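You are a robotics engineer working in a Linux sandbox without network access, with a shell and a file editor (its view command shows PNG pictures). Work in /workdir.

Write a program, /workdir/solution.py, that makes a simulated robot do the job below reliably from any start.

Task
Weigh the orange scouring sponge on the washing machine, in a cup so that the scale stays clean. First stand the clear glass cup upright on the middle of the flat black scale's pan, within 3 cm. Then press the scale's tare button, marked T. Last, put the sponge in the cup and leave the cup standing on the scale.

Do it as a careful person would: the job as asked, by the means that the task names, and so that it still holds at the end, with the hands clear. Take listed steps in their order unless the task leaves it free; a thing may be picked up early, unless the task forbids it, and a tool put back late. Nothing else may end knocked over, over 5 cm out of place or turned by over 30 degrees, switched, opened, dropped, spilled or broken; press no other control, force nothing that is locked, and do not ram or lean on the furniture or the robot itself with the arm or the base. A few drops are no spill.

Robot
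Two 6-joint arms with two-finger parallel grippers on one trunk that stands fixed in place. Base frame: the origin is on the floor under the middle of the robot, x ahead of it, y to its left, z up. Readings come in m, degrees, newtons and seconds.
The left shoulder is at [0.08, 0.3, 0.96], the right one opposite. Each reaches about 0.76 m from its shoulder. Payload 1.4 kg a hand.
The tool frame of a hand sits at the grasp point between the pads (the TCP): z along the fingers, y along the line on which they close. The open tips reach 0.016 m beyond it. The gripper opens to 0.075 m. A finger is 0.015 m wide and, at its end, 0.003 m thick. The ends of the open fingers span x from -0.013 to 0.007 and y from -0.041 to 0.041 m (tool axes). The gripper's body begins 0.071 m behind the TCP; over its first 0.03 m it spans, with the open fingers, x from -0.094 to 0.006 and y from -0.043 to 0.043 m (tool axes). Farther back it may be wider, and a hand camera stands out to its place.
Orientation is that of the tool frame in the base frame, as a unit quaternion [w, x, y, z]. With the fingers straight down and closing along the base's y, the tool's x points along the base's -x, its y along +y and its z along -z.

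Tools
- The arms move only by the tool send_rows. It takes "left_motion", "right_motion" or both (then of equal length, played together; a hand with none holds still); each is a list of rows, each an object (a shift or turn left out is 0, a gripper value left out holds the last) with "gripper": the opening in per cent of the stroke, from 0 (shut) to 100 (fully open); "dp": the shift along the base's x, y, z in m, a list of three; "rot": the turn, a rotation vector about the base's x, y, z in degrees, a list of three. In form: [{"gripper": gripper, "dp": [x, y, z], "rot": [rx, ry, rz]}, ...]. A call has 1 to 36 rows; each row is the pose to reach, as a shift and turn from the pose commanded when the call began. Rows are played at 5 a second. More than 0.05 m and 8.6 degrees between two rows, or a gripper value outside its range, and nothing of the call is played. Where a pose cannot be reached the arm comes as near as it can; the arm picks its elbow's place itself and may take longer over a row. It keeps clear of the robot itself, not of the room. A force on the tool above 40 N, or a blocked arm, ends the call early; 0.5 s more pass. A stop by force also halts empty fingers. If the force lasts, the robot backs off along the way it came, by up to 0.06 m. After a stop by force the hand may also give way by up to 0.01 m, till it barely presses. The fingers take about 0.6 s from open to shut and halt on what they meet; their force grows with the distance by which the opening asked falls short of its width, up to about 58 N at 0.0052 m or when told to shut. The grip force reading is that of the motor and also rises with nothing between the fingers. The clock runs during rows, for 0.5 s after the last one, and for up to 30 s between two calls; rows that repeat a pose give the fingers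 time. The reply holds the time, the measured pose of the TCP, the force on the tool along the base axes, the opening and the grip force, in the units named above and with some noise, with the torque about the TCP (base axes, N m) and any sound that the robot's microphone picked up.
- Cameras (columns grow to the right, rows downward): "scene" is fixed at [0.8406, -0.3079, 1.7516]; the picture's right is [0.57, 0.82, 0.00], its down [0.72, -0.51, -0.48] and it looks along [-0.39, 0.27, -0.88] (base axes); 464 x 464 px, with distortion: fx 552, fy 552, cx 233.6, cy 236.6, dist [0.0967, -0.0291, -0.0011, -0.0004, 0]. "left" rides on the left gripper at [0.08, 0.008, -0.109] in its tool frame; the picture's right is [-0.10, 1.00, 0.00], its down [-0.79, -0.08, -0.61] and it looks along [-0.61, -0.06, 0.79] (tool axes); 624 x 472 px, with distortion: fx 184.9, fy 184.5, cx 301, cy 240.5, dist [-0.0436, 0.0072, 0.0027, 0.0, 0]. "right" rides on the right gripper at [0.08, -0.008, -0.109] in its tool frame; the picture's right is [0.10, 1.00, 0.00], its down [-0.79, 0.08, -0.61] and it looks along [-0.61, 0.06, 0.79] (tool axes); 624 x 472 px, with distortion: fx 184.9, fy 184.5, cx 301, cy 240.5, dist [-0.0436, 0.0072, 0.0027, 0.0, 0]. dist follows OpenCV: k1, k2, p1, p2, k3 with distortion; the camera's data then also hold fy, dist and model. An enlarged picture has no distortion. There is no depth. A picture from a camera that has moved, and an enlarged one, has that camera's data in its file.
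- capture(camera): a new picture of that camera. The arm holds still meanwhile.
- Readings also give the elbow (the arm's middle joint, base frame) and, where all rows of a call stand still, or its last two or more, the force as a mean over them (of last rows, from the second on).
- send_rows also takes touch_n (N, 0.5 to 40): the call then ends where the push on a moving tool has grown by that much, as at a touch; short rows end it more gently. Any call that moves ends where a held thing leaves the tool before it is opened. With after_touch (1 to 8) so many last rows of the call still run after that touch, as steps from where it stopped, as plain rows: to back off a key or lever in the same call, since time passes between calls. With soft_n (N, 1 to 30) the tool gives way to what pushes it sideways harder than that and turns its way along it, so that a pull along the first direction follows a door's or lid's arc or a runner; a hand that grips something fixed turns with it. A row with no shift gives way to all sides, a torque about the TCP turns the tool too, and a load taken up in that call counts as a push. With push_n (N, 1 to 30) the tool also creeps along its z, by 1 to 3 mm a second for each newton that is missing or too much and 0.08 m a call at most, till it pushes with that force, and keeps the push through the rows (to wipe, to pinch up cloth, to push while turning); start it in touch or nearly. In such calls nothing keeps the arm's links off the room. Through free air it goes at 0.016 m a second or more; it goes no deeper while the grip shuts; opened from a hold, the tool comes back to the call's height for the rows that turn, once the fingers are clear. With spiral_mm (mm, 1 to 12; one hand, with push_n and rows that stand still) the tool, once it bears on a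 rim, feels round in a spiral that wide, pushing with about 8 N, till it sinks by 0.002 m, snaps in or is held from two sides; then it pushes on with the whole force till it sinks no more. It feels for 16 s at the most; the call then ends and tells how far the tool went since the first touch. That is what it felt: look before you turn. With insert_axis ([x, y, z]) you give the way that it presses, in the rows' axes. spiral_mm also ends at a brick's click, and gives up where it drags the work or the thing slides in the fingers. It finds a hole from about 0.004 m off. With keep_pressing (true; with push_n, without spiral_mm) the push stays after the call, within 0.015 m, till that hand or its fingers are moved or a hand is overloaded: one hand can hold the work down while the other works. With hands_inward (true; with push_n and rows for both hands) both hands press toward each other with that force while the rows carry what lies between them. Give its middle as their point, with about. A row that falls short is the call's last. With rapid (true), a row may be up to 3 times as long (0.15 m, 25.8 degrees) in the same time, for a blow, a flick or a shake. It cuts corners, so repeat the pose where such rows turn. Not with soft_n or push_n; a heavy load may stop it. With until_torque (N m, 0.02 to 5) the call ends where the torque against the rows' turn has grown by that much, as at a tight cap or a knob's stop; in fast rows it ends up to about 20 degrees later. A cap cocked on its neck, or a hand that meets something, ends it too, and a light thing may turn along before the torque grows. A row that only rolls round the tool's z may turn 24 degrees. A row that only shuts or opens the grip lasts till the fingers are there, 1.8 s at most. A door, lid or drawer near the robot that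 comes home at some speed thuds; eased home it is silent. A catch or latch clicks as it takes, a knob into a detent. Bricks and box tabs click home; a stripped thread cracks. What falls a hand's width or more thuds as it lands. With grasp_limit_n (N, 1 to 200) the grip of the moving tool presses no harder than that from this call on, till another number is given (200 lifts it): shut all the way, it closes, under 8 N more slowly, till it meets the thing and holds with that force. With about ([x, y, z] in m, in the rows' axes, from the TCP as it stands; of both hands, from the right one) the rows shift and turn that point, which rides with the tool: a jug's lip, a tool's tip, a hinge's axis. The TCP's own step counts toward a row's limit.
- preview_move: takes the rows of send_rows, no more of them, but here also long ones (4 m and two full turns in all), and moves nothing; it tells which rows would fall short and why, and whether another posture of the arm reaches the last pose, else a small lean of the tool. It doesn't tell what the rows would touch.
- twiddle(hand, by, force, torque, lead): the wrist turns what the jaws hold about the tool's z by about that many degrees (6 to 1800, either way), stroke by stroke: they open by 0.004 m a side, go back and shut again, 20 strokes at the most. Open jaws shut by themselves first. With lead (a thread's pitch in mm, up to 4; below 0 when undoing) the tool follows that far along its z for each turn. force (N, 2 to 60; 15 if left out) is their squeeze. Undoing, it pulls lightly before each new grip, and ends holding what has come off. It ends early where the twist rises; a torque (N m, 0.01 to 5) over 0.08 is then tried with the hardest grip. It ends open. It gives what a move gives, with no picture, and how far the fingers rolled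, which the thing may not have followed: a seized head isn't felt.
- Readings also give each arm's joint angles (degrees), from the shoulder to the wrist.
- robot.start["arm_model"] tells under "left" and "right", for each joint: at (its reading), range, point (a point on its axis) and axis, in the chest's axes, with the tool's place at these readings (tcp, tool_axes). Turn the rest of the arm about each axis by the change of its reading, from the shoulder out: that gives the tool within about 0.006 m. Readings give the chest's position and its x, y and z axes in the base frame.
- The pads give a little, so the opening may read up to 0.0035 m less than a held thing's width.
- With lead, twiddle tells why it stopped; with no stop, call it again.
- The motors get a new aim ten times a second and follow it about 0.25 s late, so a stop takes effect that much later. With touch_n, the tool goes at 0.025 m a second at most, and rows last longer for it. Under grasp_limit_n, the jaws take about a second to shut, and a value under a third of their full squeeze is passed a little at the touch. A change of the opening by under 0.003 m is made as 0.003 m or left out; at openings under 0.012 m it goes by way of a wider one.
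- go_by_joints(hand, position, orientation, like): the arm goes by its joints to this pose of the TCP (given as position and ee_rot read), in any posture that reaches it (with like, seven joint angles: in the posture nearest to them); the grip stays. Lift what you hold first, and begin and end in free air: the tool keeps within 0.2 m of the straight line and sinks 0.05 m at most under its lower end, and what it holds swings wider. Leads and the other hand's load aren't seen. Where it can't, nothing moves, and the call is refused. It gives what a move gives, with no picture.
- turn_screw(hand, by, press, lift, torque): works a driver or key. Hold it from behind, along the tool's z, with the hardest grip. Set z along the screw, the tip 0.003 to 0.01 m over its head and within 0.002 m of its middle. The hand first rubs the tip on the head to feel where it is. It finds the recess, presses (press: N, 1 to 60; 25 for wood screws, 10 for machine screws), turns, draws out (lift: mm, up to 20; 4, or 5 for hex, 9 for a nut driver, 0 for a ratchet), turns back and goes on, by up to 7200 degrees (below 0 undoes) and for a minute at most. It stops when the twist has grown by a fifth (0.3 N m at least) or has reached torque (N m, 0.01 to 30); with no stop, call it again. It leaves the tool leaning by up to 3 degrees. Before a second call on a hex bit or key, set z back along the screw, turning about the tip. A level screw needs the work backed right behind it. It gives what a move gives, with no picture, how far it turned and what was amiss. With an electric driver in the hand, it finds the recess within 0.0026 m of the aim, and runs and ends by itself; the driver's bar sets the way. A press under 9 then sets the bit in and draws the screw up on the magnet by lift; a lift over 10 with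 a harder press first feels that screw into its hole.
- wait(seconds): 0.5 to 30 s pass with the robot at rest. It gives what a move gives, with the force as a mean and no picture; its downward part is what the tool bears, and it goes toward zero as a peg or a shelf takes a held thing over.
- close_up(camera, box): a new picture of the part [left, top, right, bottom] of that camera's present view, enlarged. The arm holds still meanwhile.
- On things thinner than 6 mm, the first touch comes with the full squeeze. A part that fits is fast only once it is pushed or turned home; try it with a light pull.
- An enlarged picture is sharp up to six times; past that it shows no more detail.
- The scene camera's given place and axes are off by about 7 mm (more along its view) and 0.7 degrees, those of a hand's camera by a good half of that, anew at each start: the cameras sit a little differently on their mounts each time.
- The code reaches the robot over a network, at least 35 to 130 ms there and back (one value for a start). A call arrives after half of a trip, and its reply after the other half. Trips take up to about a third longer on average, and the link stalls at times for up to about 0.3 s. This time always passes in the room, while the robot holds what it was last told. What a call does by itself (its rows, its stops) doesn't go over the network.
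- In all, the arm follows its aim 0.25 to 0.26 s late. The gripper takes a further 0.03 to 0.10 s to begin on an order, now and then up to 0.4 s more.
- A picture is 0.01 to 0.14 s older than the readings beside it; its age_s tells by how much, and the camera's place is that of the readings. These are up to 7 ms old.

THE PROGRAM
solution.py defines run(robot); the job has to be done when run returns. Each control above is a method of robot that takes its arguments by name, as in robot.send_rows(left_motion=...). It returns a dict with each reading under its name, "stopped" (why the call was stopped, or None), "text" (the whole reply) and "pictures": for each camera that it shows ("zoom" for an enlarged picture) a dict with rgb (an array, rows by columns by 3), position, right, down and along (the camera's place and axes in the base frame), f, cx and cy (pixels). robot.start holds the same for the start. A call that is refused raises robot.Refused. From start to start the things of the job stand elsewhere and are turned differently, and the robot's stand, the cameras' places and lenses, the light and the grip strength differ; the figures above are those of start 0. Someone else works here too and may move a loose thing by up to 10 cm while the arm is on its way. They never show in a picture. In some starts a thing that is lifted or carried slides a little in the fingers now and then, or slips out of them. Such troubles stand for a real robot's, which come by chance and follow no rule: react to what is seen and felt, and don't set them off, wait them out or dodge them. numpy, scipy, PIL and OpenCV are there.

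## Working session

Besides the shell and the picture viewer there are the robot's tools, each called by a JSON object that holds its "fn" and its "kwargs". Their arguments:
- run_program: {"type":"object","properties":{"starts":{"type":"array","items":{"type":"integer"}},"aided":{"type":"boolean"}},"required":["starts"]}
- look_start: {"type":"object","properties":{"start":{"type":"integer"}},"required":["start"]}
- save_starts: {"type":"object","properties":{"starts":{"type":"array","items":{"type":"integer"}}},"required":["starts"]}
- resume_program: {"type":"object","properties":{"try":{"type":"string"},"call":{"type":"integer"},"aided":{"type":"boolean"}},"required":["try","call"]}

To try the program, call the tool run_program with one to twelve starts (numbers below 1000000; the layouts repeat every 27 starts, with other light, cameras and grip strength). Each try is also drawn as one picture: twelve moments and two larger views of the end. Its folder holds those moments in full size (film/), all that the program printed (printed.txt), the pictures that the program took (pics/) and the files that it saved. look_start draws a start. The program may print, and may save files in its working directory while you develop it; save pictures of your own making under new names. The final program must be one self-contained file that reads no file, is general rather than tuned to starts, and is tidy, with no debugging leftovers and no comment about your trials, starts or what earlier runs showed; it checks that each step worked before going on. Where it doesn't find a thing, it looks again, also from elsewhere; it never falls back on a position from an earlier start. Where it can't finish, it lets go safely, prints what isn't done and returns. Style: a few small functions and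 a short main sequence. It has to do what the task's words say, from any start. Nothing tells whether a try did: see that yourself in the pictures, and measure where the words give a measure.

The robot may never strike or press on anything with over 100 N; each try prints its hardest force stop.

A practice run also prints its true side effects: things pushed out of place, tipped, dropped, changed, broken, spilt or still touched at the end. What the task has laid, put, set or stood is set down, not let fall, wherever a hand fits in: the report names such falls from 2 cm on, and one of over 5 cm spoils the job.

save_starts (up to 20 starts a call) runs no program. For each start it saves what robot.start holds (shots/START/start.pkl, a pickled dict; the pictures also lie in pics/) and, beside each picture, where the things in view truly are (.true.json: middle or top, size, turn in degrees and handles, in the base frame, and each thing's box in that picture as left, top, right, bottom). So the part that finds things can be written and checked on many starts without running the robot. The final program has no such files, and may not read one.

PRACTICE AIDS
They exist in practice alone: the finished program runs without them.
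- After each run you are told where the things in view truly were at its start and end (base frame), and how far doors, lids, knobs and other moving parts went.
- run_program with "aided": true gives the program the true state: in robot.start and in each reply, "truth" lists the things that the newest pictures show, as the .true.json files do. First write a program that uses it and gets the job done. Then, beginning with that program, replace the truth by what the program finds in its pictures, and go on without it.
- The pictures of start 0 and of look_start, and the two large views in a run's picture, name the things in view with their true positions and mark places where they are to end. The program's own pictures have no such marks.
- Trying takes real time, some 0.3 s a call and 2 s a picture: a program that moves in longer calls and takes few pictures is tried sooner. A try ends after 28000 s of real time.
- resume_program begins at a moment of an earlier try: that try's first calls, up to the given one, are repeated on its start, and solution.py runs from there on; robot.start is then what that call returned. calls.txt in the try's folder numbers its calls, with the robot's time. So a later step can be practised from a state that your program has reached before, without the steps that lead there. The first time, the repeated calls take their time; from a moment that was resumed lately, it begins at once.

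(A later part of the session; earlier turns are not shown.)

View /workdir/dev/m1.png

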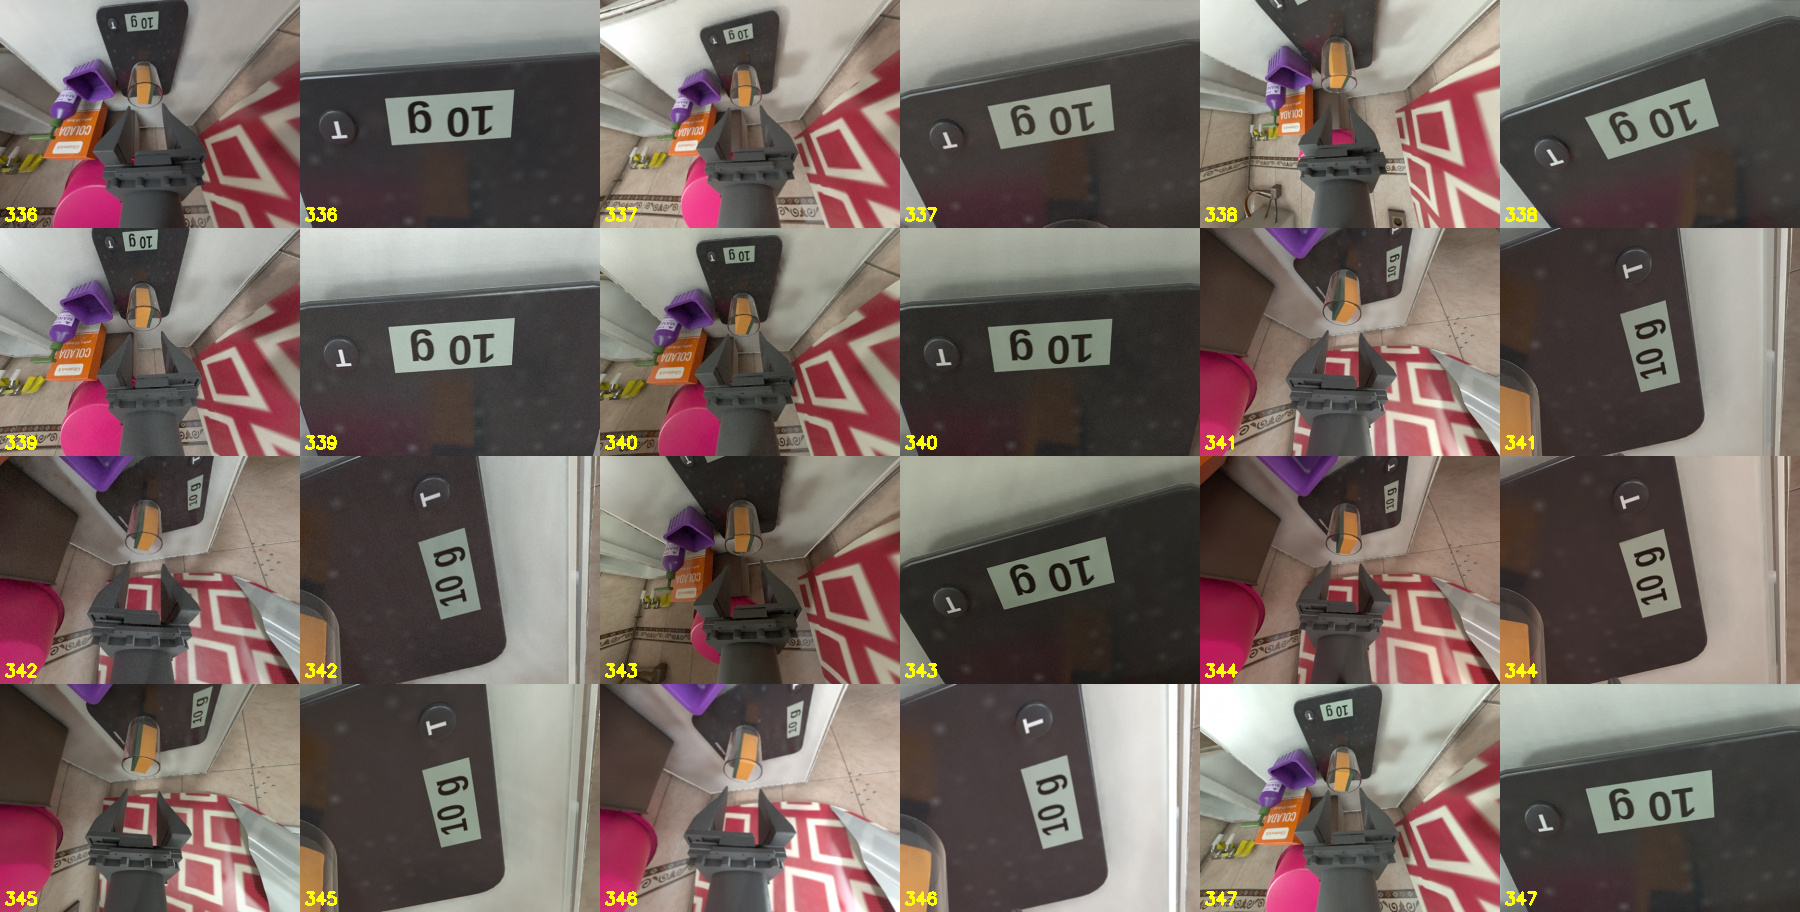

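View /workdir/dev/m2.png

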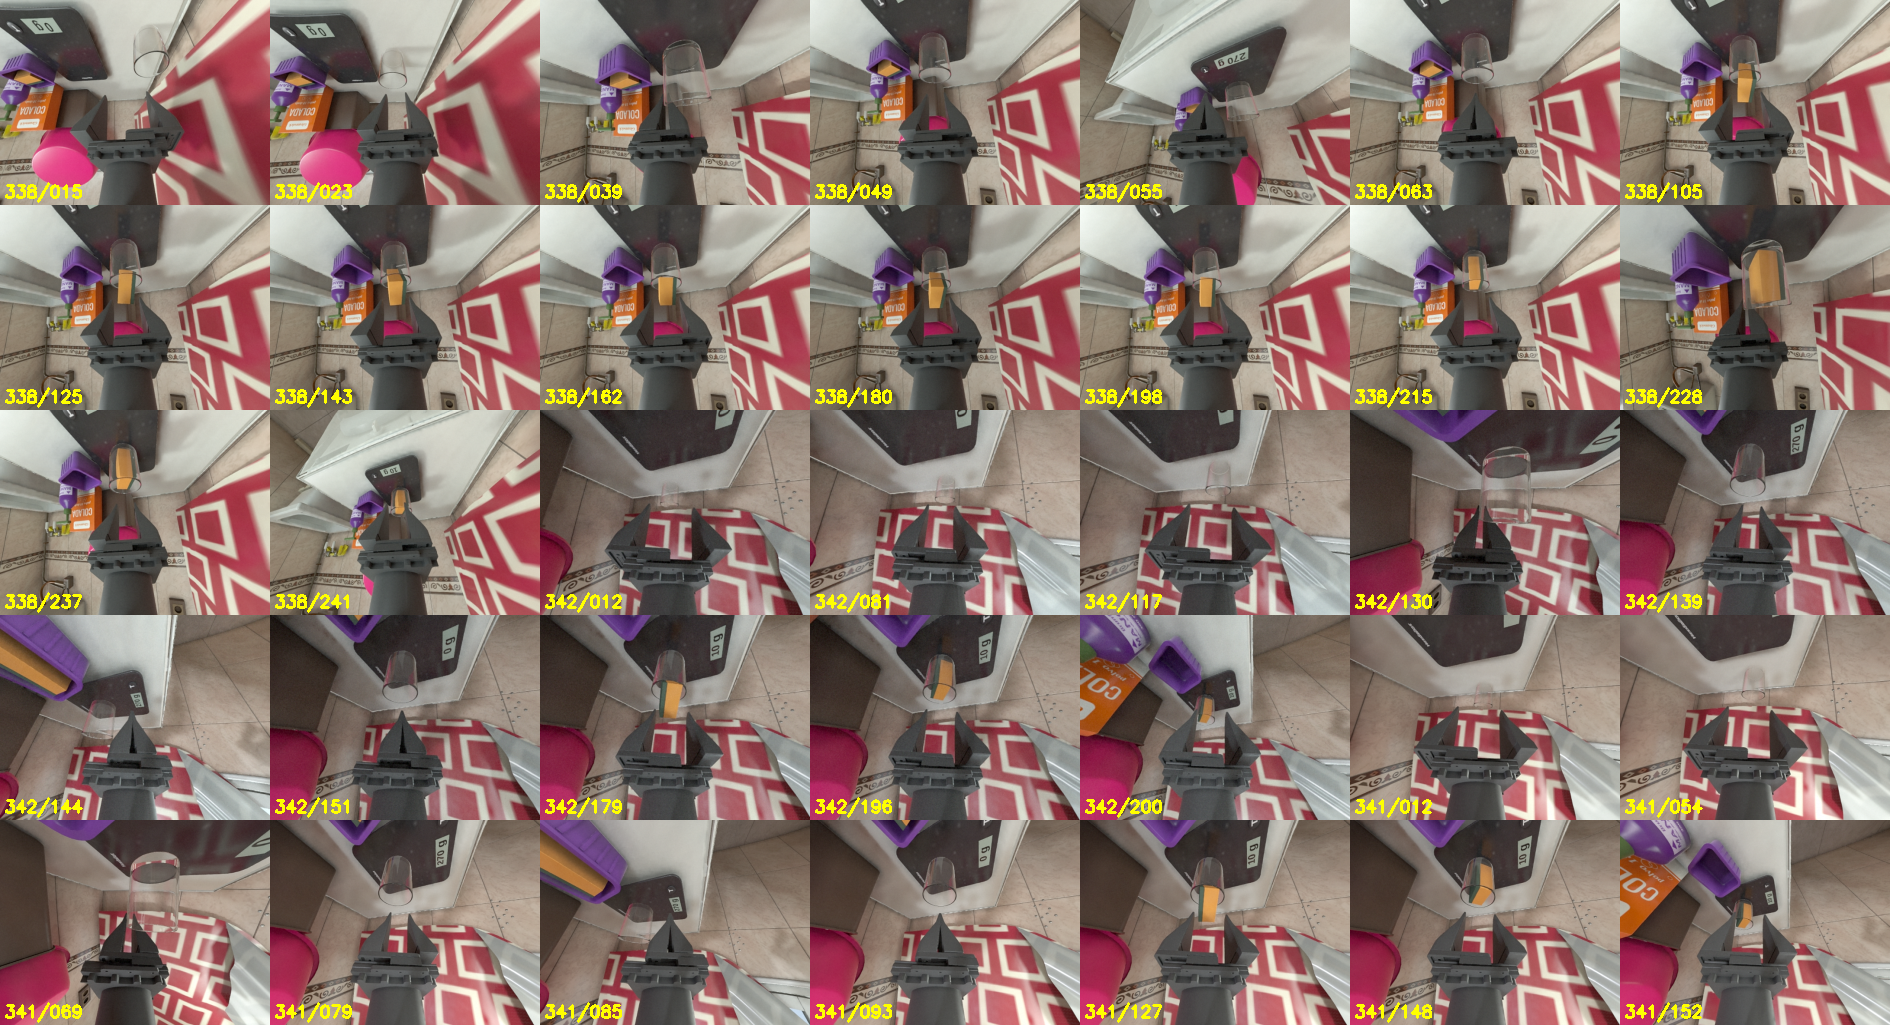

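View /workdir/dev/m3.png

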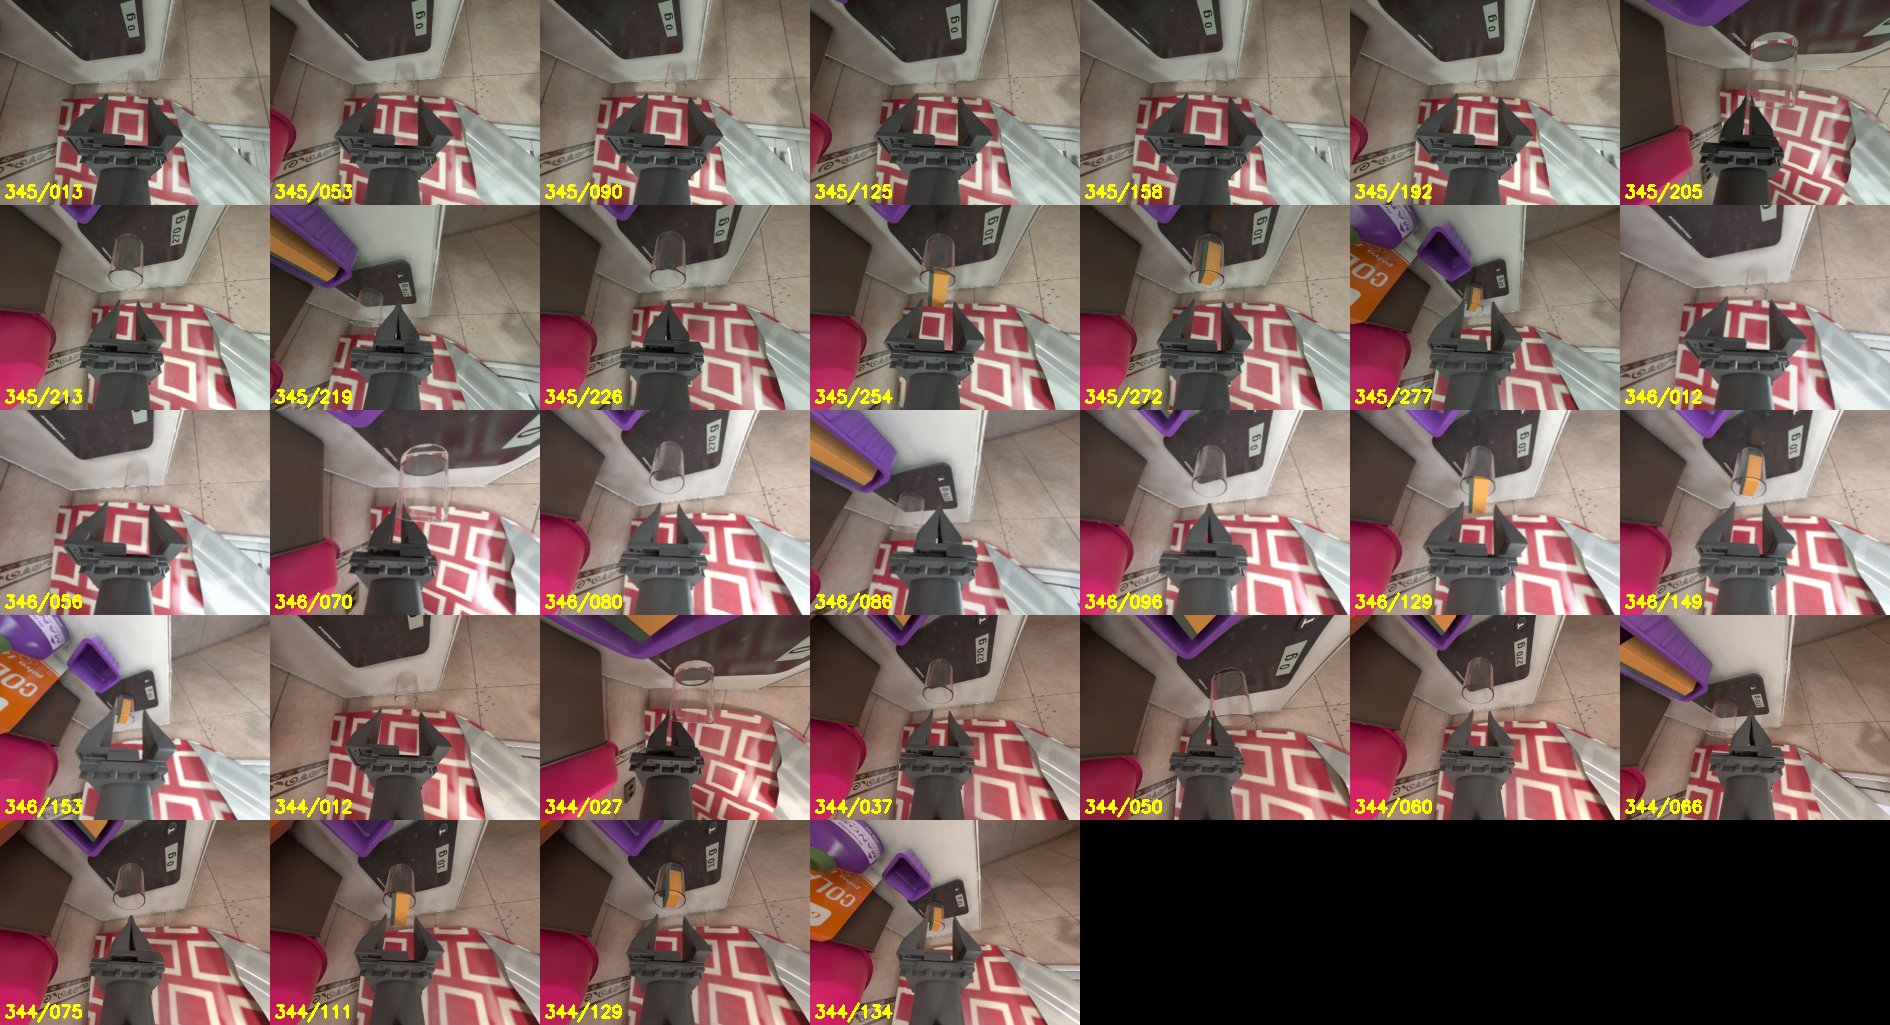

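```bash
cd /workdir && cmp solution.py runs/081_start347/solution.py && echo "solution.py is the tested build" && grep -nE "open\(|pickle|truth|note\(|imwrite|imread" solution.py; ls runs | head -5; cat runs/$(ls runs | head -1)/printed.txt | head -5 | cut -c1-200; wc -l runs/$(ls runs | head -1)/solution.py
```

```text
solution.py is the tested build
003_start10
004_start18
004_start2
005_start12
006_start8
['stopped', 'text', 'clock', 'left_position', 'left_ee_rot', 'left_wrist_force', 'left_wrist_torque', 'left_gripper_width', 'left_grasp_force', 'left_joint angles', 'left_elbow', 'right_position', 'ri
['Refused', '_answer', '_n', 'start']
5.85 times; it has an f, cx and cy of its own
{'position': array([0.1751, 0.3072, 0.8782]), 'right': array([0.059 , 0.9948, 0.0831]), 'down': array([-0.0993, -0.077 ,  0.9921]), 'along': array([ 0.9933, -0.0669,  0.0943]), 'f': 1082.5, 'cx': 347.
4.92 times; it has an f, cx and cy of its own
19 runs/003_start10/solution.py
```

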